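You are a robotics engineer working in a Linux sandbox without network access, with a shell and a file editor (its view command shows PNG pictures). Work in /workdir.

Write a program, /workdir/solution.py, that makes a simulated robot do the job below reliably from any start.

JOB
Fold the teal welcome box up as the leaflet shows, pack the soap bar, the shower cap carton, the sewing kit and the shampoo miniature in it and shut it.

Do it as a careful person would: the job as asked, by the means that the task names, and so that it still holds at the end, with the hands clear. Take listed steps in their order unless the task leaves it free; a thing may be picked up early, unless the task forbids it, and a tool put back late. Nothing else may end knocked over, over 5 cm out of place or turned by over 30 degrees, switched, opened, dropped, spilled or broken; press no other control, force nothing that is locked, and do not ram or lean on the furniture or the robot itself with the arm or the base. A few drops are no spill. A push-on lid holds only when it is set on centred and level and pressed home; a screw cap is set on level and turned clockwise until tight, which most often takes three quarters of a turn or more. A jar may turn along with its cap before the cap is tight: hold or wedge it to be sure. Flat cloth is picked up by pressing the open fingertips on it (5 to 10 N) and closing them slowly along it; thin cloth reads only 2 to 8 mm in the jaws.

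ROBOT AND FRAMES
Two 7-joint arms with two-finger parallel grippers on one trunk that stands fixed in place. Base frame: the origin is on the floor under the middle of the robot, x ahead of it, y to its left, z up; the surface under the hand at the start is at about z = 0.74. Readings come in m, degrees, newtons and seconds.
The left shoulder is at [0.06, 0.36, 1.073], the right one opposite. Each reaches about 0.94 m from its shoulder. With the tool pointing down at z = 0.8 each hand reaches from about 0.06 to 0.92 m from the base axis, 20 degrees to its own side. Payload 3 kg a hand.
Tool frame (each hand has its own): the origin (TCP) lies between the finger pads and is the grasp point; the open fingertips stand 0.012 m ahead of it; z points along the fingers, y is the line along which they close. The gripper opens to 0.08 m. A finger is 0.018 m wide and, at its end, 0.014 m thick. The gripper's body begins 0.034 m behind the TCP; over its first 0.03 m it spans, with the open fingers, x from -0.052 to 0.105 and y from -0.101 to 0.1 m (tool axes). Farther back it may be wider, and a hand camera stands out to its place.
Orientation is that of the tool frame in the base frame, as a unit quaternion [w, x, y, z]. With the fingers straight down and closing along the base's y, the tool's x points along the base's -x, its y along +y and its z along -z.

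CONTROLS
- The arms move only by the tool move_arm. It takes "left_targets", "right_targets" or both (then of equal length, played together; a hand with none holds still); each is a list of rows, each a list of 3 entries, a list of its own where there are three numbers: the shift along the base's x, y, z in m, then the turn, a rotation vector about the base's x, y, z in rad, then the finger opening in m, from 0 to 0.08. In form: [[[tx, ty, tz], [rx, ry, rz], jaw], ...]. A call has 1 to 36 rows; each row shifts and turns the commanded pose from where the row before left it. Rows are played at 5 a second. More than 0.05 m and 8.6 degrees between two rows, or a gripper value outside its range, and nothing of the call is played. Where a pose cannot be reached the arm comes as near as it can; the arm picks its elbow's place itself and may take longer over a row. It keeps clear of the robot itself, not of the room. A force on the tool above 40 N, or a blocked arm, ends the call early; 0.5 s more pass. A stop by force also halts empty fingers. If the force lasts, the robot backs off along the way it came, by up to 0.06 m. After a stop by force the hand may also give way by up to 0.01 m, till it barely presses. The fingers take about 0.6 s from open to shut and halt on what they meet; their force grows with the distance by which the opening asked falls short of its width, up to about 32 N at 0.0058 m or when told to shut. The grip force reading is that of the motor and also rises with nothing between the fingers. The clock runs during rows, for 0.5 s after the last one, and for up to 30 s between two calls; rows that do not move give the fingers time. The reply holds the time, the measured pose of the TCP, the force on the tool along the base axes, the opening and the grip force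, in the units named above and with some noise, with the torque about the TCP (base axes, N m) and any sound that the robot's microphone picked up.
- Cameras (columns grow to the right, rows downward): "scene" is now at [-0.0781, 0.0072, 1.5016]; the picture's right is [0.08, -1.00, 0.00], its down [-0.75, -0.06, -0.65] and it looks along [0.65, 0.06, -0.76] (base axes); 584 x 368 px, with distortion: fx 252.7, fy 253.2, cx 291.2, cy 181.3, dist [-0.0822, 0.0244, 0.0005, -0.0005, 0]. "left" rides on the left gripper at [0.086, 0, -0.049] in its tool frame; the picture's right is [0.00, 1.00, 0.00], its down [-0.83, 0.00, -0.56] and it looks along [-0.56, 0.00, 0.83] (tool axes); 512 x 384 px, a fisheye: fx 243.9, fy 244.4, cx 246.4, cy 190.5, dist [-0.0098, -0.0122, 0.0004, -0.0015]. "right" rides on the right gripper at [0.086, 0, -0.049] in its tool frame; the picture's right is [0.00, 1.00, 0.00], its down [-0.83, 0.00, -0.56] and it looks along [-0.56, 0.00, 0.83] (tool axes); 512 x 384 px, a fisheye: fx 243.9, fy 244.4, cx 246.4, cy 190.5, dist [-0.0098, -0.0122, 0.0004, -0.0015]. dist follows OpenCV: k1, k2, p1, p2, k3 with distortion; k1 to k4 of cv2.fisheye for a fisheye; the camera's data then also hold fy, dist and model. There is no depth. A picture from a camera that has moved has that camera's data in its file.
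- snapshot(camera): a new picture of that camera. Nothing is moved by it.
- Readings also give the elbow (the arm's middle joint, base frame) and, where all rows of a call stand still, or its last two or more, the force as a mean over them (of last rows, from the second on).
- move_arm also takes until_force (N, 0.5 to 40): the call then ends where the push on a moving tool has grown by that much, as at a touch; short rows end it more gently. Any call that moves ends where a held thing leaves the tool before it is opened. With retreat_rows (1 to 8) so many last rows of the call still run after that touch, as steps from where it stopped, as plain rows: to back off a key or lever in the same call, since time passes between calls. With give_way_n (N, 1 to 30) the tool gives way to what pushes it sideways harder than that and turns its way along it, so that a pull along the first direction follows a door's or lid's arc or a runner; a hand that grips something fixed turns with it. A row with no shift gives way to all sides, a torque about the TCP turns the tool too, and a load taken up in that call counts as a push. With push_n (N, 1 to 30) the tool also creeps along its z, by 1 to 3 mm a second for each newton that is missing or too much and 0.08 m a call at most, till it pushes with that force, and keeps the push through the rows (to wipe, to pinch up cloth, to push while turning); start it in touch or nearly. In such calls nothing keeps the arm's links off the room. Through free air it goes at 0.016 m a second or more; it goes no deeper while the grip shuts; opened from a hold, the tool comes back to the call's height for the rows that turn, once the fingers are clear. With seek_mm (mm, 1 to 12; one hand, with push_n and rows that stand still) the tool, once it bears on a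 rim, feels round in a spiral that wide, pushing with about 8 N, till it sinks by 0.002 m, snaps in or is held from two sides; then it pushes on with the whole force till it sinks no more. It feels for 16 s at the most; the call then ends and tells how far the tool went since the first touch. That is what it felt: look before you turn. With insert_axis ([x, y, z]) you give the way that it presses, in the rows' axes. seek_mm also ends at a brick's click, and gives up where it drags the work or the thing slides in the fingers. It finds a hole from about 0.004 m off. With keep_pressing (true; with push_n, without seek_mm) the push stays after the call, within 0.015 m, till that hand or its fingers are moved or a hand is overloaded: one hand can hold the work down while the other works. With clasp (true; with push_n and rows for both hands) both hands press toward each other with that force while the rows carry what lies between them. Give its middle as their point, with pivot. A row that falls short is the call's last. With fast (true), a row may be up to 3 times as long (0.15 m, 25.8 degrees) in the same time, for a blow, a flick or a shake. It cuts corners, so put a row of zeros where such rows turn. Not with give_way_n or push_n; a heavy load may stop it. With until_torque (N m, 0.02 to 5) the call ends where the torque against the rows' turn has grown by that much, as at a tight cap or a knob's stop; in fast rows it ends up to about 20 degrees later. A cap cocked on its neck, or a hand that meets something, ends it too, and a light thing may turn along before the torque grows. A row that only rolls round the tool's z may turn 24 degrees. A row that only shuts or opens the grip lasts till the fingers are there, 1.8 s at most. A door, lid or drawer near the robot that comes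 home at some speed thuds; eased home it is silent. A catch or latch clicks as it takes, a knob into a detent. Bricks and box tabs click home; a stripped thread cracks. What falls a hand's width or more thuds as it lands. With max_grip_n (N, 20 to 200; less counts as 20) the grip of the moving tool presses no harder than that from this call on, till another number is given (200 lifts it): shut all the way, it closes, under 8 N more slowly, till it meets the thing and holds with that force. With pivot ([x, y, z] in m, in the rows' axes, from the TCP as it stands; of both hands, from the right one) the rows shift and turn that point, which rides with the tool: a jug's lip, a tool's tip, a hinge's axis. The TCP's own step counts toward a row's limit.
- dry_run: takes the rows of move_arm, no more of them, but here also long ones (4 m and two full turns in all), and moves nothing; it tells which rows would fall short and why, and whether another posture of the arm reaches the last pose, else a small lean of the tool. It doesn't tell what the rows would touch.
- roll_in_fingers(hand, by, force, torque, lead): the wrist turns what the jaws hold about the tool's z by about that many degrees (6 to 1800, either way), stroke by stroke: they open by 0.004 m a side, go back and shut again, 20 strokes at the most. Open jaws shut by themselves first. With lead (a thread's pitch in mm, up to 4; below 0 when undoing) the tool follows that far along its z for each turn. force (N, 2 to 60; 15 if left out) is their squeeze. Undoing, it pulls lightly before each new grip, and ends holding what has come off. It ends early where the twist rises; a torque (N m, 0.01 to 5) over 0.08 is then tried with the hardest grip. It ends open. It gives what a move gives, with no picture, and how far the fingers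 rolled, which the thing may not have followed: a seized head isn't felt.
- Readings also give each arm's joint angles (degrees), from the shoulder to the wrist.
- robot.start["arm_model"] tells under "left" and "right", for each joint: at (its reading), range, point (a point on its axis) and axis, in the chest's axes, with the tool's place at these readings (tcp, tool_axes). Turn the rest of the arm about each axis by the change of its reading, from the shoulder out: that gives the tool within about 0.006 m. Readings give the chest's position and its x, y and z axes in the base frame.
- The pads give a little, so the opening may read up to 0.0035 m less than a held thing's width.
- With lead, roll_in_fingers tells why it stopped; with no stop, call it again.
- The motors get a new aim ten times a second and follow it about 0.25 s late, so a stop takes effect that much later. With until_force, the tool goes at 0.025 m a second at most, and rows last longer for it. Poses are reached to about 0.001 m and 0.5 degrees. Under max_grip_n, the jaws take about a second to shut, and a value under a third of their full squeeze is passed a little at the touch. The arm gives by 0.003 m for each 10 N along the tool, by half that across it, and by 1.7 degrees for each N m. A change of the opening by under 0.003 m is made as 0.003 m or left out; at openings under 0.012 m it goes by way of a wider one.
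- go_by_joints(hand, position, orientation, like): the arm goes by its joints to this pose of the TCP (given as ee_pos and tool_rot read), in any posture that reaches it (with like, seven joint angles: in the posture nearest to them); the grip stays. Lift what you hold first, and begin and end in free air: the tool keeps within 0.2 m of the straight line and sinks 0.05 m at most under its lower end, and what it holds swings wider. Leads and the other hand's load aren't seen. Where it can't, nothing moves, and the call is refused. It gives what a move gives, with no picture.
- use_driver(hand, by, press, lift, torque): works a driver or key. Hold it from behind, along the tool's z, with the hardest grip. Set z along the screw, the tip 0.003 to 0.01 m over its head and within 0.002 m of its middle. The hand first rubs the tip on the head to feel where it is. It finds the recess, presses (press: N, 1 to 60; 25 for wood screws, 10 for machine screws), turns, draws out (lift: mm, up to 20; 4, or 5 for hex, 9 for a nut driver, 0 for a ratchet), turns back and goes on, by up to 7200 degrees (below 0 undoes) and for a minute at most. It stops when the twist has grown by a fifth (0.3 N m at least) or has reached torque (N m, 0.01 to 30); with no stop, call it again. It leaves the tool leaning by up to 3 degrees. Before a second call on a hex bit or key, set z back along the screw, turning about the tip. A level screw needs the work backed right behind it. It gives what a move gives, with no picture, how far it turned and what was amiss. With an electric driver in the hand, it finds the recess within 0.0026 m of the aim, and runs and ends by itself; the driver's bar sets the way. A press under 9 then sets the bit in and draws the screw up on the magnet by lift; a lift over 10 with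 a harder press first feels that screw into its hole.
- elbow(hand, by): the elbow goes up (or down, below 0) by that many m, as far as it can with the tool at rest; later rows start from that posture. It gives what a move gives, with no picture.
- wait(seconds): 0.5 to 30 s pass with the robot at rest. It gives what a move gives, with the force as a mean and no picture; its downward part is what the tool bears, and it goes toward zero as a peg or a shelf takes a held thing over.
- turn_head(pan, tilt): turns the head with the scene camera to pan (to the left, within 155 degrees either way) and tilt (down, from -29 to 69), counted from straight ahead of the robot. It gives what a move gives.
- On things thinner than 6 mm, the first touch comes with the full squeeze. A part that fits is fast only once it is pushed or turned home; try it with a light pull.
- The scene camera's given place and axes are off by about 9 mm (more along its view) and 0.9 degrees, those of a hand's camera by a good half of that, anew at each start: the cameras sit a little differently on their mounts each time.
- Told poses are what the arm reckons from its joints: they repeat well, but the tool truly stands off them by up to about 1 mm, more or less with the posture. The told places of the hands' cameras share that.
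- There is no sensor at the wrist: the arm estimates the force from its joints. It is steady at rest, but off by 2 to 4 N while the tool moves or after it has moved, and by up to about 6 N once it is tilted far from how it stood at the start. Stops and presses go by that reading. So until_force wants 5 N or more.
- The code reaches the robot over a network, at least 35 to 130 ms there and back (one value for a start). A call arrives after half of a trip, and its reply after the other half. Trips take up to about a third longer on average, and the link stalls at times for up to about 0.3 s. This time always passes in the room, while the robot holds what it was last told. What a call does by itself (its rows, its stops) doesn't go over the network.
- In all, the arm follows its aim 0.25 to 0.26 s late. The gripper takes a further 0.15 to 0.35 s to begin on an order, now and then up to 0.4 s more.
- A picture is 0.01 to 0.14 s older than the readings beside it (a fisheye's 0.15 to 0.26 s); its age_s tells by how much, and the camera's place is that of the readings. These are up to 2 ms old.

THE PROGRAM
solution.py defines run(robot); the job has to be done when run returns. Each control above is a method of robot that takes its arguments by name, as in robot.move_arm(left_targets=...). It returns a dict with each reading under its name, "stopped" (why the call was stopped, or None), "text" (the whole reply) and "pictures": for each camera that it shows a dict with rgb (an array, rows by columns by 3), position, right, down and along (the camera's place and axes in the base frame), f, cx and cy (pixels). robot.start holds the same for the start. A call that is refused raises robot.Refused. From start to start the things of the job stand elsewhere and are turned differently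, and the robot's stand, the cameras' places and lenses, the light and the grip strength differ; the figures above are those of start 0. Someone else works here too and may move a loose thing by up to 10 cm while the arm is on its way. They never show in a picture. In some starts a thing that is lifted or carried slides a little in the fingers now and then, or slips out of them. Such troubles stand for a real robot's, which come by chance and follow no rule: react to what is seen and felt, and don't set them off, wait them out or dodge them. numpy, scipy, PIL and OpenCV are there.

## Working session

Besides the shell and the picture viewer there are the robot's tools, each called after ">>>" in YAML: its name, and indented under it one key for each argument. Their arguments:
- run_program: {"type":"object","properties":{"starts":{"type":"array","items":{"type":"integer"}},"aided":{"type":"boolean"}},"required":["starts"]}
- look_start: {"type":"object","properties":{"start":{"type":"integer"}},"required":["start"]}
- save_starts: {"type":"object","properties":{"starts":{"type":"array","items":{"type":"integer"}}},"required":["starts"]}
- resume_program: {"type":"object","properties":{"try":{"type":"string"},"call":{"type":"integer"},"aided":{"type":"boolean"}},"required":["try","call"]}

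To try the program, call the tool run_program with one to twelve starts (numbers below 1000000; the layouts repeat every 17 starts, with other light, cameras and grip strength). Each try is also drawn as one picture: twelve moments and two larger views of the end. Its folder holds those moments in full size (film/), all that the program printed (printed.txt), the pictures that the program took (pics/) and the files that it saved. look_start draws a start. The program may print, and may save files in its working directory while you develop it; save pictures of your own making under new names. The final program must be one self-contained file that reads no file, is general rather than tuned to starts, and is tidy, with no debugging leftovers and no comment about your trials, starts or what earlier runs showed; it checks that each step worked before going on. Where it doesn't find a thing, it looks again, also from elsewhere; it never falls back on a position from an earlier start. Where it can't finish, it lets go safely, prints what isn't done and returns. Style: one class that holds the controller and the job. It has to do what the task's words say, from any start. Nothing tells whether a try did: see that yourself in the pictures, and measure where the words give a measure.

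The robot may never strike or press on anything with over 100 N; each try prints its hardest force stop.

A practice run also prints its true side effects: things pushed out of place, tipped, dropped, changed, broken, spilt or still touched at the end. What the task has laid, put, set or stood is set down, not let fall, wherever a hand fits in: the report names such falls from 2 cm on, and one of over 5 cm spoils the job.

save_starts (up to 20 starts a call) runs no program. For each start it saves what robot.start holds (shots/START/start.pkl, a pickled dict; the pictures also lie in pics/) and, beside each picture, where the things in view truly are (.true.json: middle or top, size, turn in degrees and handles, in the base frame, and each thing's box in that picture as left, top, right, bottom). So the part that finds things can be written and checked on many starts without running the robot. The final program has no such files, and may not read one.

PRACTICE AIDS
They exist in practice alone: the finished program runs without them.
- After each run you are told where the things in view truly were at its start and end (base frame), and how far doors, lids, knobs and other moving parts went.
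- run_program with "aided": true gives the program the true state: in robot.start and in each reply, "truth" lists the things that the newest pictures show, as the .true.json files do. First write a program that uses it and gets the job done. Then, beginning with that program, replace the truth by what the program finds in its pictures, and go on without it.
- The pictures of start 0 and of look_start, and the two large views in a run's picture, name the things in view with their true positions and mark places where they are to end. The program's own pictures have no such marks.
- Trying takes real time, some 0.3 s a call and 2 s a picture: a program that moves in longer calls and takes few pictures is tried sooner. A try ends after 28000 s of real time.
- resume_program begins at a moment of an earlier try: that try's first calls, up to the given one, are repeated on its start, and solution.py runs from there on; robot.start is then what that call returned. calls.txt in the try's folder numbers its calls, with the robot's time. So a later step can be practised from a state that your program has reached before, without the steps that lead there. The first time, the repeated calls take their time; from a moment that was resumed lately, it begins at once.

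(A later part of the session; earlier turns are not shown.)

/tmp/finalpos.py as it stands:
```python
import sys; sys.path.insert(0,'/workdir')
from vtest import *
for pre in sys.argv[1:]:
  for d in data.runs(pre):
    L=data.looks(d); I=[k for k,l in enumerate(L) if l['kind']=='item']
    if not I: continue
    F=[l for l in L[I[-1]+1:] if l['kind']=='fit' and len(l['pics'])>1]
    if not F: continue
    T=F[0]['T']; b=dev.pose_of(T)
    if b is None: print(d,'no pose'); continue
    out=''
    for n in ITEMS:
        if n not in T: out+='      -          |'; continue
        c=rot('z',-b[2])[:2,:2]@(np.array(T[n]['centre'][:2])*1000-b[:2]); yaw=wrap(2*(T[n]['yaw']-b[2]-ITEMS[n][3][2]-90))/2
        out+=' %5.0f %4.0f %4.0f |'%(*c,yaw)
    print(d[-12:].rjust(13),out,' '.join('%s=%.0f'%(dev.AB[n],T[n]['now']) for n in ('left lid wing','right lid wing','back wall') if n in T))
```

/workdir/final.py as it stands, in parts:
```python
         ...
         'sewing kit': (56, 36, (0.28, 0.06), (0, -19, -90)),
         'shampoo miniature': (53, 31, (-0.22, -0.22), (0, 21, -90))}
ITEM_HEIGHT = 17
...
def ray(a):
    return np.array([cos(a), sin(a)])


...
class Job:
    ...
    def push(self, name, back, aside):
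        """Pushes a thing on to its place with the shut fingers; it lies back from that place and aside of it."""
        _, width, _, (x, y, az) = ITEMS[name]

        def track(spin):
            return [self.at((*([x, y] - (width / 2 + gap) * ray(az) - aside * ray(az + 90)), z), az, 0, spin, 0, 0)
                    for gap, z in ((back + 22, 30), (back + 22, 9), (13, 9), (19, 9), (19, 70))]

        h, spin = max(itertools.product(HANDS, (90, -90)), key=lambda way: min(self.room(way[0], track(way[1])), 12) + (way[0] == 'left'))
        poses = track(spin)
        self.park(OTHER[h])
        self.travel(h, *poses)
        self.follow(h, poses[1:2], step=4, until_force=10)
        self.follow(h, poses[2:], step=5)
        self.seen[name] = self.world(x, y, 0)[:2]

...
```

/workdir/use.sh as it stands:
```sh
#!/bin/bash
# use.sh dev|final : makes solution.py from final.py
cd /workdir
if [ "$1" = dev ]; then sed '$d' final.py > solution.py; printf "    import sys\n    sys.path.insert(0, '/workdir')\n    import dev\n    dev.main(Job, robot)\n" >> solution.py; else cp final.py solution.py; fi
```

```bash
cd /workdir && python3 /tmp/finalpos.py 'runs/085*' 'runs/086*' 'runs/088*' 'runs/091*'
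```

```text
 086_start100     64    2    7 |   -64   -1   -0 |    -1  -18   -0 |    -9   22   -0 | lw=97 BW=-0
 086_start101     63   -2   -0 |   -64   -0   -0 |    -2  -18   -0 |   -11   22   -0 | lw=97 BW=-0
 086_start107     64    1   -0 |   -63    2   -0 |    -0  -19   -0 |   -10   20   -0 | lw=96 BW=-0
 086_start109     63    4    0 |   -64   -1    0 |     1  -20    0 |   -10   19    5 | lw=97 BW=-0
 086_start110     64    1   -0 |   -64   -2   -0 |     0  -18   -0 |     4   20   -0 | lw=90 rw=98 BW=-0
 086_start111     62   -3   -0 |   -65   -0   -0 |    -1  -18   -0 |   -11   22   -0 | lw=97 BW=0
 086_start112     62   -1   -0 |   -64   -1   -0 |    -0  -19   -0 |    10   21   -0 | lw=96 rw=97 BW=-0
 086_start113     65    1   -0 |   -62   -0   -0 |     1  -18   -0 |    10   22   -0 | lw=97 BW=-0
 086_start115     64   -2   -1 |   -64    1   -1 |    -3  -18   -1 |     1   20   -1 | lw=98 BW=-0
 086_start116     64   -1    0 |   -63   -2    0 |     4  -17    0 |   -11   23    0 | lw=96 BW=-0
 /086_start97     62   -2   -0 |   -65   -2   -0 |    -0  -19   -0 |     0   20   -0 | lw=98 BW=-0
 /086_start99     64    0   -1 |   -65   -2   -0 |    -1  -20   -1 |    -2   21   -0 | lw=98 BW=-0
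 088_start120     64   -1   -4 |   -63   -0    0 |    -2  -17    0 |   -12   21    0 | lw=98 BW=0
 088_start124     62   -4    0 |   -65   -1    0 |    -4  -18    0 |   -12   21    0 | lw=97 BW=-0
 088_start126     36   -1   23 |   -67   -7   -2 |    -5  -28  -12 |   -21   19  -27 | lw=98 BW=0
 088_start129     64   -3   -0 |   -64   -1   -0 |    -1  -18   -0 |    10   20   -0 | lw=97 BW=-0
 088_start130     64    3   -1 |   -62   -0   -1 |     1  -20   -1 |     6   19   -1 | lw=91 BW=-0
 088_start131     61    0   -0 |   -65    2   -0 |    -1  -20   -0 |     8   21   -1 | lw=98 BW=-0
 088_start132     64   -2    1 |   -64   -0   -0 |     2  -18    1 |     4   21    1 | lw=96 BW=0
 088_start133     62    1    1 |   -64   -2   -0 |     2  -18   -0 |   -13   20   -0 | lw=96 BW=-0
 088_start134     63   -1    0 |   -64   -1    0 |    -1  -20    0 |    -1   20    0 | lw=98 BW=0
 088_start135     63   -2    0 |   -65   -1    0 |    -1  -18    0 |   -10   20    0 | lw=97 BW=0
 088_start136     64   -1   -0 |   -64    0   -0 |     1  -19   -0 |    -3   20   -0 | lw=97 BW=0
 088_start141     64   -2   -0 |   -63    1   -0 |     1  -18   -0 |    -2   22   -0 | lw=98 BW=-0
 091_start152     64   -3    2 |   -63   -1    1 |    -1  -18    0 |   -11   20    0 | lw=97 rw=98 BW=-0
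 091_start153     63   -3    0 |   -65   -1    0 |    -0  -18    0 |    -3   20    0 | lw=98 BW=0
 091_start154     62   -0   -0 |   -63   -0   -0 |    -0  -20   -0 |   -12   20   -0 | lw=97 BW=-0
 091_start155     64    1    2 |   -64   -1    0 |    -1  -20    0 |     5   19    0 | lw=97 rw=98 BW=0
 091_start156     65    1    1 |   -64   -0    0 |    -0  -19    1 |   -11   20    0 | lw=96 rw=96 BW=0
 091_start157     64    4    0 |   -64   -0    0 |    -1  -18    0 |     1   19    0 | lw=96 BW=0
 091_start158     64    4    0 |   -64   -1    0 |    -3  -20    0 |    -4   19    0 | lw=97 BW=-0
 091_start166     63    0    1 |   -64   -0    0 |     3  -19    0 |     2   20   -1 | lw=97 BW=0
```

```bash
cd /workdir && python3 - <<'E'
s=open('final.py').read()
def rep(a,b):
    global s
    assert s.count(a)==1,a
    s=s.replace(a,b)
rep("(0, 21, -90))}","(0, 28, -90))}")
rep('"""Pushes a thing on to its place with the shut fingers; it lies back from that place and aside of it."""',
    '"""Pushes a thing on to its place, the fingers a little apart to keep it square; it lies back from that place and aside of it."""')
rep("aside * ray(az + 90)), z), az, 0, spin, 0, 0)","aside * ray(az + 90)), z), az, 0, spin, 0, 13)")
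open('final.py','w').write(s)
E
cp final.py sol_v8.py; ./use.sh final; diff sol_v7.py final.py; awk '{ if (length($0)>m) m=length($0) } END {print m}' final.py; python3 -c "import solution"
```

```text
31c31
<          'shampoo miniature': (53, 31, (-0.22, -0.22), (0, 21, -90))}
---
>          'shampoo miniature': (53, 31, (-0.22, -0.22), (0, 28, -90))}
1000c1000
<         """Pushes a thing on to its place with the shut fingers; it lies back from that place and aside of it."""
---
>         """Pushes a thing on to its place, the fingers a little apart to keep it square; it lies back from that place and aside of it."""
1004c1004
<             return [self.at((*([x, y] - (width / 2 + gap) * ray(az) - aside * ray(az + 90)), z), az, 0, spin, 0, 0)
---
>             return [self.at((*([x, y] - (width / 2 + gap) * ray(az) - aside * ray(az + 90)), z), az, 0, spin, 0, 13)
149
```

>>> run_program:
  starts: [182,183,184,185,186,187,188,189,190,191,192,193]

```text
start 182: the program ran to its end; ended at 3031 s after 1648 calls; force stops 3, the hardest at 40 N; side effects: none; picture: runs/093_start182/film.png
truly, at the start (base frame, m): teal welcome box middle [0.598, -0.271, 0.742], turned -42.0 degrees; soap bar middle [0.651, 0.206, 0.752], turned -94.0 degrees; teal welcome box inside top [0.599, -0.27, 0.743], turned -42.0 degrees; shower cap carton middle [0.639, 0.113, 0.752], turned -103.0 degrees; sewing kit middle [0.568, 0.216, 0.752], turned -101.0 degrees; shampoo miniature middle [0.555, 0.125, 0.752], turned -92.0 degrees; amenity tray middle [0.603, 0.165, 0.745], turned -98.0 degrees; teal welcome box front wall middle [0.544, -0.33, 0.742], turned to -0.0 degrees (shut 90.0, open 0.0); teal welcome box wall top middle [0.528, -0.348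, 0.742], turned to 0.0 degrees (shut 90.0, open 0.0); teal welcome box inner wall middle [0.512, -0.365, 0.742], turned to 0.0 degrees (shut 90.0, open 0.0); teal welcome box right front ear middle [0.629, -0.41, 0.742], turned to -0.0 degrees (shut 90.0, open 0.0); teal welcome box right side middle [0.684, -0.35, 0.742], turned to 0.0 degrees (shut 90.0, open 0.0); teal welcome box back wall middle [0.651, -0.212, 0.741], turned to 0.0 degrees (shut 90.0, open 0.0); teal welcome box left front ear middle [0.456, -0.252, 0.742], turned to -0.0 degrees (shut 90.0, open 0.0); teal welcome box left side middle [0.511, -0.192, 0.742], turned to 0.0 degrees (shut 90.0, open 0.0); teal welcome box right back ear middle [0.737, -0.292, 0.741], turned to 0.0 degrees (shut 90.0, open 0.0)
truly, at the end (base frame, m): teal welcome box middle [0.542, -0.197, 0.741], turned -162.0 degrees; teal welcome box right lid wing middle [0.457, -0.229, 0.781], turned to 95.8 degrees (shut 90.0, open 0.0); teal welcome box back wall middle [0.561, -0.255, 0.762], turned to 85.5 degrees (shut 90.0, open 0.0); teal welcome box right side middle [0.45, -0.227, 0.762], turned to 90.4 degrees (shut 90.0, open 0.0); teal welcome box lid middle [0.545, -0.206, 0.794], turned to 81.6 degrees (shut 90.0, open 0.0); teal welcome box lid flap middle [0.527, -0.153, 0.791], turned to 91.1 degrees (shut 90.0, open 0.0); teal welcome box wall top middle [0.524, -0.144, 0.783], turned to 81.9 degrees (shut 90.0, open 0.0); teal welcome box left lid wing middle [0.629, -0.172, 0.781], turned to 94.3 degrees (shut 90.0, open 0.0); teal welcome box front wall middle [0.523, -0.141, 0.762], turned to 89.3 degrees (shut 90.0, open 0.0); amenity tray middle [0.603, 0.165, 0.745], turned -98.0 degrees; teal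 welcome box left side middle [0.633, -0.167, 0.762], turned to 90.6 degrees (shut 90.0, open 0.0)
truly, parts that move: teal welcome box front wall turns from 90 (shut) to 0 (open) degrees: -0 at the start, -0 to 90.9 on the way, 89.3 at the end; teal welcome box wall top turns from 90 (shut) to 0 (open) degrees: 0 at the start, -0.2 to 98.5 on the way, 81.9 at the end; teal welcome box inner wall turns from 90 (shut) to 0 (open) degrees: 0 at the start, -1.4 to 104 on the way, 97 at the end; teal welcome box right front ear turns from 90 (shut) to 0 (open) degrees: -0 at the start, -75.5 to 144.6 on the way, 89.5 at the end; teal welcome box right side turns from 90 (shut) to 0 (open) degrees: 0 at the start, 0 to 159.6 on the way, 90.4 at the end; teal welcome box back wall turns from 90 (shut) to 0 (open) degrees: 0 at the start, -0.1 to 90.6 on the way, 85.5 at the end; teal welcome box left front ear turns from 90 (shut) to 0 (open) degrees: -0 at the start, -54.1 to 149.3 on the way, 89.5 at the end; teal welcome box left side turns from 90 (shut) to 0 (open) degrees: 0 at the start, 0 to 153 on the way, 90.6 at the end
The right side: the right hand was stopped.
The right side: the right hand was stopped.
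The right side: the right hand was stopped.
The left lid wing: the edge slipped off the pad.
The lid flap: the edge slipped off the pad.
The shampoo miniature: the right hand was stopped.
The shampoo miniature: the right hand was stopped.
The shampoo miniature: the right hand was stopped.
The shampoo miniature: the right hand was stopped.
The shampoo miniature: the right hand was stopped.
The shampoo miniature: the right hand was stopped.
Trouble while trying to pack the four things: the shampoo miniature is not in the box.
The shampoo miniature: the right hand was stopped.
The shampoo miniature: the right hand was stopped.
The shampoo miniature: the right hand was stopped.
The shampoo miniature: the right hand was stopped.
The shampoo miniature: the right hand was stopped.
The shampoo miniature: the right hand was stopped.
The shampoo miniature: the right hand was stopped.
Trouble while trying to pack the four things: the shampoo miniature is not in the box.
The shampoo miniature: the right hand was stopped.
The shampoo miniature: the right hand was stopped.
The shampoo miniature: the right hand was stopped.
The shampoo miniature: the right hand was stopped.
The shampoo miniature: the right hand was stopped.
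The shampoo miniature: the right hand was stopped.
The shampoo miniature: the right hand was stopped.
Trouble while trying to pack the four things: the shampoo miniature is not in the box.
Trouble while trying to shut the lid: the lid does not stay shut.
Trouble while trying to shut the lid: the lid does not stay shut.
Trouble while trying to shut the lid: the lid does not stay shut.
Trouble while trying to shut the lid: the lid does not stay shut.
Trouble while trying to shut the lid: the lid does not stay shut.
Trouble while trying to shut the lid: the lid does not stay shut.
Not done: shut the lid.

start 183: the program ran to its end; ended at 2377 s after 1306 calls; force stops 3, the hardest at 40 N; side effects: none; picture: runs/093_start183/film.png
truly, at the start (base frame, m): teal welcome box middle [0.552, -0.327, 0.741], turned -31.0 degrees; soap bar middle [0.668, 0.08, 0.752], turned -127.0 degrees; teal welcome box inside top [0.553, -0.325, 0.743], turned -31.0 degrees; shower cap carton middle [0.608, 0.008, 0.752], turned -136.0 degrees; sewing kit middle [0.604, 0.134, 0.752], turned -134.0 degrees; shampoo miniature middle [0.544, 0.064, 0.752], turned -125.0 degrees; amenity tray middle [0.606, 0.071, 0.745], turned -131.0 degrees; teal welcome box left side middle [0.452, -0.267, 0.741], turned to 0.0 degrees (shut 90.0, open 0.0); teal welcome box back wall middle [0.593, -0.258, 0.741], turned to -0.0 degrees (shut 90.0, open 0.0); teal welcome box left back ear middle [0.492, -0.199, 0.741], turned to 0.0 degrees (shut 90.0, open 0.0); teal welcome box front wall middle [0.512, -0.395, 0.741], turned to -0.0 degrees (shut 90.0, open 0.0); teal welcome box left front ear middle [0.41, -0.337, 0.741], turned to -0.0 degrees (shut 90.0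, open 0.0); teal welcome box wall top middle [0.5, -0.416, 0.741], turned to 0.0 degrees (shut 90.0, open 0.0); teal welcome box lid middle [0.631, -0.194, 0.741], turned to -0.0 degrees (shut 90.0, open 0.0); teal welcome box left lid wing middle [0.54, -0.137, 0.741], turned to 0.0 degrees (shut 90.0, open 0.0); teal welcome box inner wall middle [0.488, -0.436, 0.741], turned to 0.0 degrees (shut 90.0, open 0.0)
truly, at the end (base frame, m): teal welcome box middle [0.524, -0.195, 0.741], turned -162.0 degrees; teal welcome box right lid wing middle [0.441, -0.226, 0.78], turned to 105.4 degrees (shut 90.0, open 0.0); teal welcome box back wall middle [0.543, -0.252, 0.762], turned to 85.6 degrees (shut 90.0, open 0.0); teal welcome box right side middle [0.432, -0.225, 0.762], turned to 90.4 degrees (shut 90.0, open 0.0); teal welcome box lid middle [0.527, -0.204, 0.794], turned to 82.3 degrees (shut 90.0, open 0.0); teal welcome box lid flap middle [0.509, -0.151, 0.789], turned to 91.1 degrees (shut 90.0, open 0.0); teal welcome box wall top middle [0.506, -0.142, 0.783], turned to 79.3 degrees (shut 90.0, open 0.0); teal welcome box left lid wing middle [0.611, -0.17, 0.78], turned to 93.1 degrees (shut 90.0, open 0.0); teal welcome box inner wall middle [0.507, -0.145, 0.764], turned to 99.5 degrees (shut 90.0, open 0.0); teal welcome box front wall middle [0.505, -0.138, 0.762], turned to 89.3 degrees (shut 90.0, open 0.0); teal welcome box left side middle [0.615, -0.165, 0.762], turned to 90.3 degrees (shut 90.0, open 0.0)
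truly, parts that move: teal welcome box left side turns from 90 (shut) to 0 (open) degrees: 0 at the start, 0 to 160.3 on the way, 90.3 at the end; teal welcome box back wall turns from 90 (shut) to 0 (open) degrees: -0 at the start, -0.4 to 90.6 on the way, 85.6 at the end; teal welcome box left back ear turns from 90 (shut) to 0 (open) degrees: 0 at the start, -77.7 to 143.7 on the way, 89.2 at the end; teal welcome box front wall turns from 90 (shut) to 0 (open) degrees: -0 at the start, -1.3 to 91.1 on the way, 89.3 at the end; teal welcome box left front ear turns from 90 (shut) to 0 (open) degrees: -0 at the start, -77.7 to 150.3 on the way, 89.5 at the end; teal welcome box wall top turns from 90 (shut) to 0 (open) degrees: 0 at the start, 0 to 98.6 on the way, 79.3 at the end; teal welcome box lid turns from 90 (shut) to 0 (open) degrees: -0 at the start, -0 to 82.5 on the way, 82.3 at the end; teal welcome box left lid wing turns from 90 (shut) to 0 (open) degrees: 0 at the start, 0 to 161.2 on the way, 93.1 at the end
The left side: the right hand was stopped.
The left side: the right hand was stopped.
The left side: the right hand was stopped.
The lid flap: the edge slipped off the pad.
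Trouble while trying to shut the lid: the lid does not stay shut.
Trouble while trying to shut the lid: the lid does not stay shut.
Trouble while trying to shut the lid: the lid does not stay shut.
Trouble while trying to shut the lid: the lid does not stay shut.
Trouble while trying to shut the lid: the lid does not stay shut.
Trouble while trying to shut the lid: the lid does not stay shut.
Not done: shut the lid.

start 184: the program ran to its end; ended at 2465 s after 1407 calls; force stops 1, the hardest at 40 N; side effects: none; picture: runs/093_start184/film.png
truly, at the start (base frame, m): teal welcome box middle [0.523, -0.306, 0.741], turned -146.0 degrees; soap bar middle [0.597, 0.156, 0.752], turned -26.0 degrees; teal welcome box inside top [0.524, -0.307, 0.743], turned -146.0 degrees; shower cap carton middle [0.678, 0.109, 0.752], turned -35.0 degrees; sewing kit middle [0.555, 0.082, 0.752], turned -33.0 degrees; shampoo miniature middle [0.635, 0.036, 0.752], turned -24.0 degrees; teal welcome box back wall middle [0.568, -0.372, 0.741], turned to -0.0 degrees (shut 90.0, open 0.0); teal welcome box left back ear middle [0.664, -0.305, 0.741], turned to 0.0 degrees (shut 90.0, open 0.0); teal welcome box lid middle [0.61, -0.433, 0.741], turned to -0.0 degrees (shut 90.0, open 0.0); teal welcome box left side middle [0.62, -0.24, 0.741], turned to 0.0 degrees (shut 90.0, open 0.0); teal welcome box front wall middle [0.478, -0.24, 0.741], turned to -0.0 degrees (shut 90.0, open 0.0); teal welcome box right back ear middle [0.471, -0.437, 0.741], turned to 0.0 degrees (shut 90.0, open 0.0); teal welcome box left lid wing middle [0.7, -0.375, 0.741], turned to 0.0 degrees (shut 90.0, open 0.0); teal welcome box right side middle [0.426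, -0.372, 0.741], turned to 0.0 degrees (shut 90.0, open 0.0); teal welcome box wall top middle [0.465, -0.22, 0.741], turned to 0.0 degrees (shut 90.0, open 0.0); teal welcome box right lid wing middle [0.523, -0.496, 0.741], turned to 0.0 degrees (shut 90.0, open 0.0)
truly, at the end (base frame, m): teal welcome box middle [0.542, -0.197, 0.741], turned -162.0 degrees; teal welcome box right lid wing middle [0.457, -0.229, 0.78], turned to 95.9 degrees (shut 90.0, open 0.0); teal welcome box back wall middle [0.56, -0.255, 0.762], turned to 85.5 degrees (shut 90.0, open 0.0); teal welcome box right side middle [0.45, -0.227, 0.762], turned to 90.3 degrees (shut 90.0, open 0.0); teal welcome box lid middle [0.544, -0.206, 0.794], turned to 81.7 degrees (shut 90.0, open 0.0); teal welcome box lid flap middle [0.527, -0.153, 0.79], turned to 91.1 degrees (shut 90.0, open 0.0); teal welcome box wall top middle [0.524, -0.144, 0.783], turned to 79.3 degrees (shut 90.0, open 0.0); teal welcome box left lid wing middle [0.63, -0.173, 0.78], turned to 92.3 degrees (shut 90.0, open 0.0); teal welcome box front wall middle [0.523, -0.141, 0.762], turned to 89.3 degrees (shut 90.0, open 0.0); teal welcome box left side middle [0.633, -0.168, 0.762], turned to 90.3 degrees (shut 90.0, open 0.0)
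truly, parts that move: teal welcome box back wall turns from 90 (shut) to 0 (open) degrees: -0 at the start, -0.3 to 90.6 on the way, 85.5 at the end; teal welcome box left back ear turns from 90 (shut) to 0 (open) degrees: 0 at the start, -54.8 to 144.6 on the way, 89.2 at the end; teal welcome box lid turns from 90 (shut) to 0 (open) degrees: -0 at the start, -0.1 to 81.9 on the way, 81.7 at the end; teal welcome box left side turns from 90 (shut) to 0 (open) degrees: 0 at the start, 0 to 153.2 on the way, 90.3 at the end; teal welcome box front wall turns from 90 (shut) to 0 (open) degrees: -0 at the start, -0 to 91 on the way, 89.3 at the end; teal welcome box right back ear turns from 90 (shut) to 0 (open) degrees: 0 at the start, -60.5 to 145.2 on the way, 89.2 at the end; teal welcome box left lid wing turns from 90 (shut) to 0 (open) degrees: 0 at the start, 0 to 159.5 on the way, 92.3 at the end; teal welcome box right side turns from 90 (shut) to 0 (open) degrees: 0 at the start, 0 to 154.9 on the way, 90.3 at the end
The right side: the right hand was stopped.
The left side: the edge slipped off the pad.
The front wall: the edge slipped off the pad.
The right lid wing: the edge slipped off the pad.
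The lid flap: the edge slipped off the pad.
The lid flap: the edge slipped off the pad.
The lid flap: the edge slipped off the pad.
The soap bar: the left hand was stopped.
The shampoo miniature: the right hand was stopped.
The shampoo miniature: the right hand was stopped.
Trouble while trying to shut the lid: the lid does not stay shut.
Trouble while trying to shut the lid: the lid does not stay shut.
Trouble while trying to shut the lid: the lid does not stay shut.
Trouble while trying to shut the lid: the lid does not stay shut.
Trouble while trying to shut the lid: the lid does not stay shut.
Trouble while trying to shut the lid: the lid does not stay shut.
Not done: shut the lid.

start 185: the program ran to its end; ended at 2324 s after 1281 calls; force stops 3, the hardest at 40 N; side effects: none; picture: runs/093_start185/film.png
truly, at the start (base frame, m): teal welcome box middle [0.485, -0.092, 0.741], turned -88.0 degrees; soap bar middle [0.447, 0.3, 0.752], turned -28.0 degrees; teal welcome box inside top [0.486, -0.091, 0.743], turned -88.0 degrees; shower cap carton middle [0.528, 0.252, 0.752], turned -37.0 degrees; sewing kit middle [0.404, 0.228, 0.752], turned -35.0 degrees; shampoo miniature middle [0.482, 0.18, 0.752], turned -26.0 degrees; amenity tray middle [0.465, 0.24, 0.745], turned -32.0 degrees; teal welcome box left side middle [0.481, 0.026, 0.741], turned to 0.0 degrees (shut 90.0, open 0.0); teal welcome box front wall middle [0.405, -0.094, 0.741], turned to -0.0 degrees (shut 90.0, open 0.0); teal welcome box back wall middle [0.564, -0.089, 0.741], turned to -0.0 degrees (shut 90.0, open 0.0); teal welcome box left back ear middle [0.56, 0.028, 0.741], turned to 0.0 degrees (shut 90.0, open 0.0); teal welcome box left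 front ear middle [0.4, 0.023, 0.741], turned to -0.0 degrees (shut 90.0, open 0.0); teal welcome box wall top middle [0.381, -0.095, 0.741], turned to 0.0 degrees (shut 90.0, open 0.0); teal welcome box inner wall middle [0.358, -0.095, 0.741], turned to 0.0 degrees (shut 90.0, open 0.0); teal welcome box lid middle [0.639, -0.087, 0.741], turned to -0.0 degrees (shut 90.0, open 0.0); teal welcome box right side middle [0.488, -0.209, 0.741], turned to 0.0 degrees (shut 90.0, open 0.0)
truly, at the end (base frame, m): teal welcome box middle [0.538, -0.182, 0.741], turned -159.0 degrees; teal welcome box right lid wing middle [0.454, -0.217, 0.781], turned to 95.4 degrees (shut 90.0, open 0.0); amenity tray middle [0.465, 0.24, 0.745], turned -32.0 degrees; teal welcome box back wall middle [0.559, -0.239, 0.762], turned to 85.5 degrees (shut 90.0, open 0.0); teal welcome box right side middle [0.448, -0.216, 0.762], turned to 90.5 degrees (shut 90.0, open 0.0); teal welcome box lid middle [0.541, -0.191, 0.794], turned to 81.6 degrees (shut 90.0, open 0.0); teal welcome box lid flap middle [0.522, -0.139, 0.791], turned to 91.1 degrees (shut 90.0, open 0.0); plant bay light switch middle [0.86, -0.605, 1.084], turned to 18.0 degrees (shut 0.0, open 18.0); teal welcome box wall top middle [0.518, -0.129, 0.783], turned to 79.2 degrees (shut 90.0, open 0.0); teal welcome box inner wall middle [0.519, -0.133, 0.764], turned to 99.6 degrees (shut 90.0, open 0.0); teal welcome box left lid wing middle [0.625, -0.153, 0.78], turned to 92.8 degrees (shut 90.0, open 0.0); teal welcome box front wall middle [0.517, -0.126, 0.762], turned to 89.3 degrees (shut 90.0, open 0.0)
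truly, parts that move: teal welcome box left side turns from 90 (shut) to 0 (open) degrees: 0 at the start, 0 to 150.5 on the way, 90.9 at the end; teal welcome box front wall turns from 90 (shut) to 0 (open) degrees: -0 at the start, -1.1 to 91.1 on the way, 89.3 at the end; teal welcome box back wall turns from 90 (shut) to 0 (open) degrees: -0 at the start, -0.6 to 90.6 on the way, 85.5 at the end; teal welcome box left back ear turns from 90 (shut) to 0 (open) degrees: 0 at the start, -45 to 146.1 on the way, 89.3 at the end; teal welcome box left front ear turns from 90 (shut) to 0 (open) degrees: -0 at the start, -45.1 to 149.6 on the way, 89.5 at the end; teal welcome box wall top turns from 90 (shut) to 0 (open) degrees: 0 at the start, -0.2 to 94.3 on the way, 79.2 at the end; teal welcome box inner wall turns from 90 (shut) to 0 (open) degrees: 0 at the start, -1.5 to 110.6 on the way, 99.6 at the end; teal welcome box lid turns from 90 (shut) to 0 (open) degrees: -0 at the start, -0 to 82.1 on the way, 81.6 at the end
The right side: the edge slipped off the pad.
The right side: the right hand was stopped.
The right side: the right hand was stopped.
The left side: the edge slipped off the pad.
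The left side: the left hand was stopped.
The front wall: the edge slipped off the pad.
The left lid wing: the edge slipped off the pad.
The lid flap: the edge slipped off the pad.
Trouble while trying to shut the lid: the lid does not stay shut.
Trouble while trying to shut the lid: the lid does not stay shut.
Trouble while trying to shut the lid: the lid does not stay shut.
Trouble while trying to shut the lid: the lid does not stay shut.
Trouble while trying to shut the lid: the lid does not stay shut.
Trouble while trying to shut the lid: the lid does not stay shut.
Not done: shut the lid.

start 186: the program ran to its end; ended at 2524 s after 1413 calls; force stops 0; side effects: none; picture: runs/093_start186/film.png
truly, at the start (base frame, m): teal welcome box middle [0.417, -0.292, 0.741], turned -151.0 degrees; soap bar middle [0.509, 0.055, 0.752], turned 101.0 degrees; teal welcome box inside top [0.418, -0.294, 0.743], turned -151.0 degrees; shower cap carton middle [0.496, 0.148, 0.752], turned 92.0 degrees; sewing kit middle [0.592, 0.066, 0.752], turned 94.0 degrees; shampoo miniature middle [0.581, 0.157, 0.752], turned 103.0 degrees; teal welcome box front wall middle [0.378, -0.222, 0.741], turned to -0.0 degrees (shut 90.0, open 0.0); teal welcome box left side middle [0.519, -0.235, 0.741], turned to 0.0 degrees (shut 90.0, open 0.0); teal welcome box wall top middle [0.367, -0.202, 0.741], turned to 0.0 degrees (shut 90.0, open 0.0); teal welcome box left front ear middle [0.48, -0.164, 0.741], turned to -0.0 degrees (shut 90.0, open 0.0); teal welcome box back wall middle [0.456, -0.362, 0.741], turned to -0.0 degrees (shut 90.0, open 0.0); teal welcome box inner wall middle [0.355, -0.181, 0.741], turned to 0.0 degrees (shut 90.0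, open 0.0); teal welcome box left back ear middle [0.558, -0.304, 0.741], turned to 0.0 degrees (shut 90.0, open 0.0); teal welcome box right side middle [0.315, -0.349, 0.741], turned to 0.0 degrees (shut 90.0, open 0.0); teal welcome box right front ear middle [0.275, -0.278, 0.741], turned to -0.0 degrees (shut 90.0, open 0.0); amenity tray middle [0.545, 0.106, 0.745], turned 97.0 degrees
truly, at the end (base frame, m): teal welcome box middle [0.502, -0.179, 0.741], turned -157.0 degrees; shower cap carton middle [0.568, -0.152, 0.752], turned 112.0 degrees; teal welcome box right lid wing middle [0.42, -0.218, 0.781], turned to 94.6 degrees (shut 90.0, open 0.0); teal welcome box back wall middle [0.526, -0.235, 0.762], turned to 85.5 degrees (shut 90.0, open 0.0); teal welcome box right side middle [0.413, -0.216, 0.762], turned to 90.2 degrees (shut 90.0, open 0.0); teal welcome box lid middle [0.506, -0.187, 0.794], turned to 81.6 degrees (shut 90.0, open 0.0); teal welcome box lid flap middle [0.484, -0.136, 0.791], turned to 91.1 degrees (shut 90.0, open 0.0); teal welcome box wall top middle [0.48, -0.127, 0.783], turned to 79.7 degrees (shut 90.0, open 0.0); teal welcome box left lid wing middle [0.587, -0.147, 0.781], turned to 95.3 degrees (shut 90.0, open 0.0); teal welcome box inner wall middle [0.481, -0.131, 0.764], turned to 99.1 degrees (shut 90.0, open 0.0); teal welcome box front wall middle [0.479, -0.124, 0.762], turned to 89.3 degrees (shut 90.0, open 0.0); plant bay light switch middle [0.81, -0.755, 1.084], turned to 18.0 degrees (shut 0.0, open 18.0)
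truly, parts that move: teal welcome box front wall turns from 90 (shut) to 0 (open) degrees: -0 at the start, -0.1 to 91 on the way, 89.3 at the end; teal welcome box left side turns from 90 (shut) to 0 (open) degrees: 0 at the start, 0 to 152.6 on the way, 90.5 at the end; teal welcome box wall top turns from 90 (shut) to 0 (open) degrees: 0 at the start, -0.2 to 98.6 on the way, 79.7 at the end; teal welcome box left front ear turns from 90 (shut) to 0 (open) degrees: -0 at the start, -52.6 to 147 on the way, 89.5 at the end; teal welcome box back wall turns from 90 (shut) to 0 (open) degrees: -0 at the start, -0.3 to 90.6 on the way, 85.5 at the end; teal welcome box inner wall turns from 90 (shut) to 0 (open) degrees: 0 at the start, -1.8 to 109.3 on the way, 99.1 at the end; teal welcome box left back ear turns from 90 (shut) to 0 (open) degrees: 0 at the start, -52.6 to 145.2 on the way, 89.2 at the end; teal welcome box right side turns from 90 (shut) to 0 (open) degrees: 0 at the start, 0 to 154.3 on the way, 90.2 at the end
The front wall: the edge slipped off the pad.
The front wall: the edge slipped off the pad.
The left lid wing: the edge slipped off the pad.
The lid flap: the edge slipped off the pad.
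The soap bar: it is not where it was.
The shower cap carton: the left hand was stopped.
The shampoo miniature: the left hand was stopped.
The shampoo miniature: the left hand was stopped.
Trouble while trying to shut the lid: the lid does not stay shut.
Trouble while trying to shut the lid: the lid does not stay shut.
Trouble while trying to shut the lid: the lid does not stay shut.
Trouble while trying to shut the lid: the lid does not stay shut.
Trouble while trying to shut the lid: the lid does not stay shut.
Trouble while trying to shut the lid: the lid does not stay shut.
Not done: shut the lid.

start 187: the program ran to its end; ended at 2232 s after 1248 calls; force stops 0; side effects: none; picture: runs/093_start187/film.png
truly, at the start (base frame, m): teal welcome box middle [0.593, -0.138, 0.741], turned 149.0 degrees; soap bar middle [0.491, 0.291, 0.752], turned 42.0 degrees; teal welcome box inside top [0.592, -0.14, 0.743], turned 149.0 degrees; shower cap carton middle [0.565, 0.35, 0.752], turned 33.0 degrees; sewing kit middle [0.543, 0.226, 0.752], turned 35.0 degrees; shampoo miniature middle [0.616, 0.282, 0.752], turned 44.0 degrees; amenity tray middle [0.554, 0.287, 0.745], turned 38.0 degrees; teal welcome box right side middle [0.492, -0.078, 0.741], turned to 0.0 degrees (shut 90.0, open 0.0); teal welcome box right back ear middle [0.452, -0.146, 0.741], turned to 0.0 degrees (shut 90.0, open 0.0); teal welcome box right front ear middle [0.535, -0.008, 0.741], turned to -0.0 degrees (shut 90.0, open 0.0); teal welcome box right lid wing middle [0.42, -0.217, 0.741], turned to 0.0 degrees (shut 90.0, open 0.0); teal welcome box back wall middle [0.552, -0.207, 0.741], turned to -0.0 degrees (shut 90.0, open 0.0); teal welcome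 box front wall middle [0.634, -0.07, 0.741], turned to -0.0 degrees (shut 90.0, open 0.0); teal welcome box lid middle [0.513, -0.27, 0.741], turned to -0.0 degrees (shut 90.0, open 0.0); teal welcome box wall top middle [0.646, -0.049, 0.741], turned to 0.0 degrees (shut 90.0, open 0.0); teal welcome box inner wall middle [0.658, -0.029, 0.741], turned to 0.0 degrees (shut 90.0, open 0.0)
truly, at the end (base frame, m): teal welcome box middle [0.52, -0.214, 0.741], turned -162.0 degrees; soap bar middle [0.455, -0.236, 0.751], turned 109.0 degrees; teal welcome box right lid wing middle [0.435, -0.246, 0.781], turned to 96.6 degrees (shut 90.0, open 0.0); teal welcome box back wall middle [0.539, -0.272, 0.762], turned to 85.5 degrees (shut 90.0, open 0.0); amenity tray middle [0.554, 0.287, 0.745], turned 38.0 degrees; teal welcome box right side middle [0.428, -0.244, 0.762], turned to 90.4 degrees (shut 90.0, open 0.0); teal welcome box lid middle [0.523, -0.224, 0.794], turned to 81.6 degrees (shut 90.0, open 0.0); teal welcome box lid flap middle [0.505, -0.17, 0.791], turned to 91.1 degrees (shut 90.0, open 0.0); teal welcome box wall top middle [0.502, -0.161, 0.783], turned to 79.4 degrees (shut 90.0, open 0.0); teal welcome box left lid wing middle [0.608, -0.19, 0.781], turned to 93.8 degrees (shut 90.0, open 0.0); teal welcome box front wall middle [0.501, -0.158, 0.762], turned to 89.3 degrees (shut 90.0, open 0.0); teal welcome box left side middle [0.611, -0.184, 0.762], turned to 90.4 degrees (shut 90.0, open 0.0)
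truly, parts that move: teal welcome box right side turns from 90 (shut) to 0 (open) degrees: 0 at the start, 0 to 153.9 on the way, 90.4 at the end; teal welcome box right back ear turns from 90 (shut) to 0 (open) degrees: 0 at the start, -57.3 to 144.7 on the way, 89.2 at the end; teal welcome box right front ear turns from 90 (shut) to 0 (open) degrees: -0 at the start, -57.4 to 146.7 on the way, 89.5 at the end; teal welcome box right lid wing turns from 90 (shut) to 0 (open) degrees: 0 at the start, 0 to 163.6 on the way, 96.6 at the end; teal welcome box back wall turns from 90 (shut) to 0 (open) degrees: -0 at the start, -0.4 to 90.6 on the way, 85.5 at the end; teal welcome box front wall turns from 90 (shut) to 0 (open) degrees: -0 at the start, -0 to 91 on the way, 89.3 at the end; teal welcome box lid turns from 90 (shut) to 0 (open) degrees: -0 at the start, -0.1 to 82.1 on the way, 81.6 at the end; teal welcome box wall top turns from 90 (shut) to 0 (open) degrees: 0 at the start, -0.2 to 98.3 on the way, 79.4 at the end
The shampoo miniature: the right hand was stopped.
Trouble while trying to shut the lid: the lid does not stay shut.
Trouble while trying to shut the lid: the lid does not stay shut.
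Trouble while trying to shut the lid: the lid does not stay shut.
Trouble while trying to shut the lid: the lid does not stay shut.
Trouble while trying to shut the lid: the lid does not stay shut.
Trouble while trying to shut the lid: the lid does not stay shut.
Not done: shut the lid.

start 188: the program ran to its end; ended at 2395 s after 1356 calls; force stops 2, the hardest at 40 N; side effects: none; picture: runs/093_start188/film.png
truly, at the start (base frame, m): teal welcome box middle [0.646, -0.239, 0.741], turned 21.0 degrees; soap bar middle [0.66, 0.212, 0.752], turned 107.0 degrees; teal welcome box inside top [0.646, -0.238, 0.743], turned 21.0 degrees; shower cap carton middle [0.639, 0.303, 0.752], turned 98.0 degrees; sewing kit middle [0.742, 0.231, 0.752], turned 100.0 degrees; shampoo miniature middle [0.722, 0.321, 0.752], turned 109.0 degrees; teal welcome box right back ear middle [0.727, -0.124, 0.741], turned to 0.0 degrees (shut 90.0, open 0.0); teal welcome box right lid wing middle [0.69, -0.055, 0.741], turned to 0.0 degrees (shut 90.0, open 0.0); teal welcome box back wall middle [0.618, -0.165, 0.741], turned to -0.0 degrees (shut 90.0, open 0.0); teal welcome box lid middle [0.591, -0.095, 0.741], turned to -0.0 degrees (shut 90.0, open 0.0); teal welcome box right side middle [0.756, -0.198, 0.741], turned to 0.0 degrees (shut 90.0, open 0.0); teal welcome box lid flap middle [0.566, -0.03, 0.741], turned to -0.0 degrees (shut 90.0, open 0.0); teal welcome box left lid wing middle [0.49, -0.131, 0.741], turned to 0.0 degrees (shut 90.0, open 0.0); teal welcome box left back ear middle [0.509, -0.207, 0.741], turned to 0.0 degrees (shut 90.0, open 0.0); teal welcome box right front ear middle [0.784, -0.274, 0.741], turned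 to -0.0 degrees (shut 90.0, open 0.0); teal welcome box front wall middle [0.675, -0.314, 0.741], turned to -0.0 degrees (shut 90.0, open 0.0)
truly, at the end (base frame, m): teal welcome box middle [0.54, -0.198, 0.741], turned -163.0 degrees; teal welcome box inside top [0.54, -0.199, 0.743], turned -163.0 degrees; teal welcome box back wall middle [0.558, -0.255, 0.762], turned to 87.0 degrees (shut 90.0, open 0.0); teal welcome box right side middle [0.448, -0.227, 0.762], turned to 90.5 degrees (shut 90.0, open 0.0); teal welcome box lid middle [0.542, -0.205, 0.783], turned to 92.9 degrees (shut 90.0, open 0.0); amenity tray middle [0.691, 0.268, 0.745], turned 103.0 degrees; teal welcome box wall top middle [0.523, -0.144, 0.783], turned to 88.6 degrees (shut 90.0, open 0.0); teal welcome box lid flap middle [0.526, -0.152, 0.766], turned to 84.8 degrees (shut 90.0, open 0.0); teal welcome box inner wall middle [0.524, -0.147, 0.763], turned to 92.0 degrees (shut 90.0, open 0.0); teal welcome box front wall middle [0.522, -0.141, 0.762], turned to 89.4 degrees (shut 90.0, open 0.0); teal welcome box left lid wing middle [0.628, -0.175, 0.768], turned to 94.8 degrees (shut 90.0, open 0.0); teal welcome box left side middle [0.632, -0.169, 0.762], turned to 90.6 degrees (shut 90.0, open 0.0)
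truly, parts that move: teal welcome box right back ear turns from 90 (shut) to 0 (open) degrees: 0 at the start, -62.4 to 147.3 on the way, 89.3 at the end; teal welcome box right lid wing turns from 90 (shut) to 0 (open) degrees: 0 at the start, 0 to 163.5 on the way, 139.3 at the end; teal welcome box back wall turns from 90 (shut) to 0 (open) degrees: -0 at the start, -0.1 to 90.6 on the way, 87 at the end; teal welcome box lid turns from 90 (shut) to 0 (open) degrees: -0 at the start, -0 to 93 on the way, 92.9 at the end; teal welcome box right side turns from 90 (shut) to 0 (open) degrees: 0 at the start, 0 to 155.5 on the way, 90.5 at the end; teal welcome box lid flap turns from 90 (shut) to 0 (open) degrees: -0 at the start, -0 to 96.5 on the way, 84.8 at the end; teal welcome box left lid wing turns from 90 (shut) to 0 (open) degrees: 0 at the start, 0 to 161.9 on the way, 94.8 at the end; teal welcome box left back ear turns from 90 (shut) to 0 (open) degrees: 0 at the start, -60.5 to 145.5 on the way, 89.3 at the end
The left side: the right hand was stopped.
The left side: the right hand was stopped.
The left lid wing: the edge slipped off the pad.
The lid flap: the edge slipped off the pad.
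The lid flap: the edge slipped off the pad.
The soap bar: it is not where it was.
Trouble while trying to shut the lid: the lid does not stay shut.
Trouble while trying to shut the lid: the lid does not stay shut.
Trouble while trying to shut the lid: the lid does not stay shut.
Trouble while trying to shut the lid: the lid does not stay shut.
Trouble while trying to shut the lid: the lid does not stay shut.
The box is folded, packed and shut.

start 189: the program ran to its end; ended at 2811 s after 1570 calls; force stops 0; side effects: none; picture: runs/093_start189/film.png
truly, at the start (base frame, m): teal welcome box middle [0.547, -0.031, 0.741], turned -132.0 degrees; soap bar middle [0.717, 0.282, 0.752], turned -128.0 degrees; teal welcome box inside top [0.548, -0.032, 0.743], turned -132.0 degrees; shower cap carton middle [0.654, 0.212, 0.752], turned -137.0 degrees; sewing kit middle [0.654, 0.338, 0.752], turned -135.0 degrees; shampoo miniature middle [0.592, 0.27, 0.752], turned -126.0 degrees; teal welcome box lid middle [0.661, -0.135, 0.741], turned to -0.0 degrees (shut 90.0, open 0.0); teal welcome box lid flap middle [0.713, -0.182, 0.741], turned to -0.0 degrees (shut 90.0, open 0.0); teal welcome box back wall middle [0.606, -0.085, 0.741], turned to -0.0 degrees (shut 90.0, open 0.0); teal welcome box left lid wing middle [0.735, -0.057, 0.741], turned to 0.0 degrees (shut 90.0, open 0.0); teal welcome box right lid wing middle [0.591, -0.216, 0.741], turned to 0.0 degrees (shut 90.0, open 0.0); teal welcome box left back ear middle [0.684, 0.002, 0.741], turned to 0.0 degrees (shut 90.0, open 0.0); teal welcome box right back ear middle [0.527, -0.171, 0.741], turned to 0.0 degrees (shut 90.0, open 0.0); box leaflet middle [0.956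, -0.153, 0.873], turned -88.0 degrees; teal welcome box left side middle [0.626, 0.056, 0.741], turned to 0.0 degrees (shut 90.0, open 0.0); teal welcome box right side middle [0.468, -0.118, 0.741], turned to 0.0 degrees (shut 90.0, open 0.0)
truly, at the end (base frame, m): teal welcome box middle [0.544, -0.188, 0.741], turned -161.0 degrees; teal welcome box inside top [0.544, -0.189, 0.743], turned -161.0 degrees; teal welcome box back wall middle [0.563, -0.245, 0.762], turned to 86.9 degrees (shut 90.0, open 0.0); teal welcome box right side middle [0.452, -0.219, 0.762], turned to 90.5 degrees (shut 90.0, open 0.0); teal welcome box lid middle [0.546, -0.194, 0.782], turned to 93.1 degrees (shut 90.0, open 0.0); amenity tray middle [0.654, 0.276, 0.745], turned -132.0 degrees; teal welcome box wall top middle [0.525, -0.135, 0.783], turned to 89.4 degrees (shut 90.0, open 0.0); teal welcome box lid flap middle [0.528, -0.142, 0.766], turned to 84.6 degrees (shut 90.0, open 0.0); teal welcome box inner wall middle [0.527, -0.138, 0.762], turned to 91.3 degrees (shut 90.0, open 0.0); teal welcome box front wall middle [0.524, -0.131, 0.762], turned to 89.3 degrees (shut 90.0, open 0.0); teal welcome box left lid wing middle [0.631, -0.163, 0.768], turned to 95.5 degrees (shut 90.0, open 0.0)
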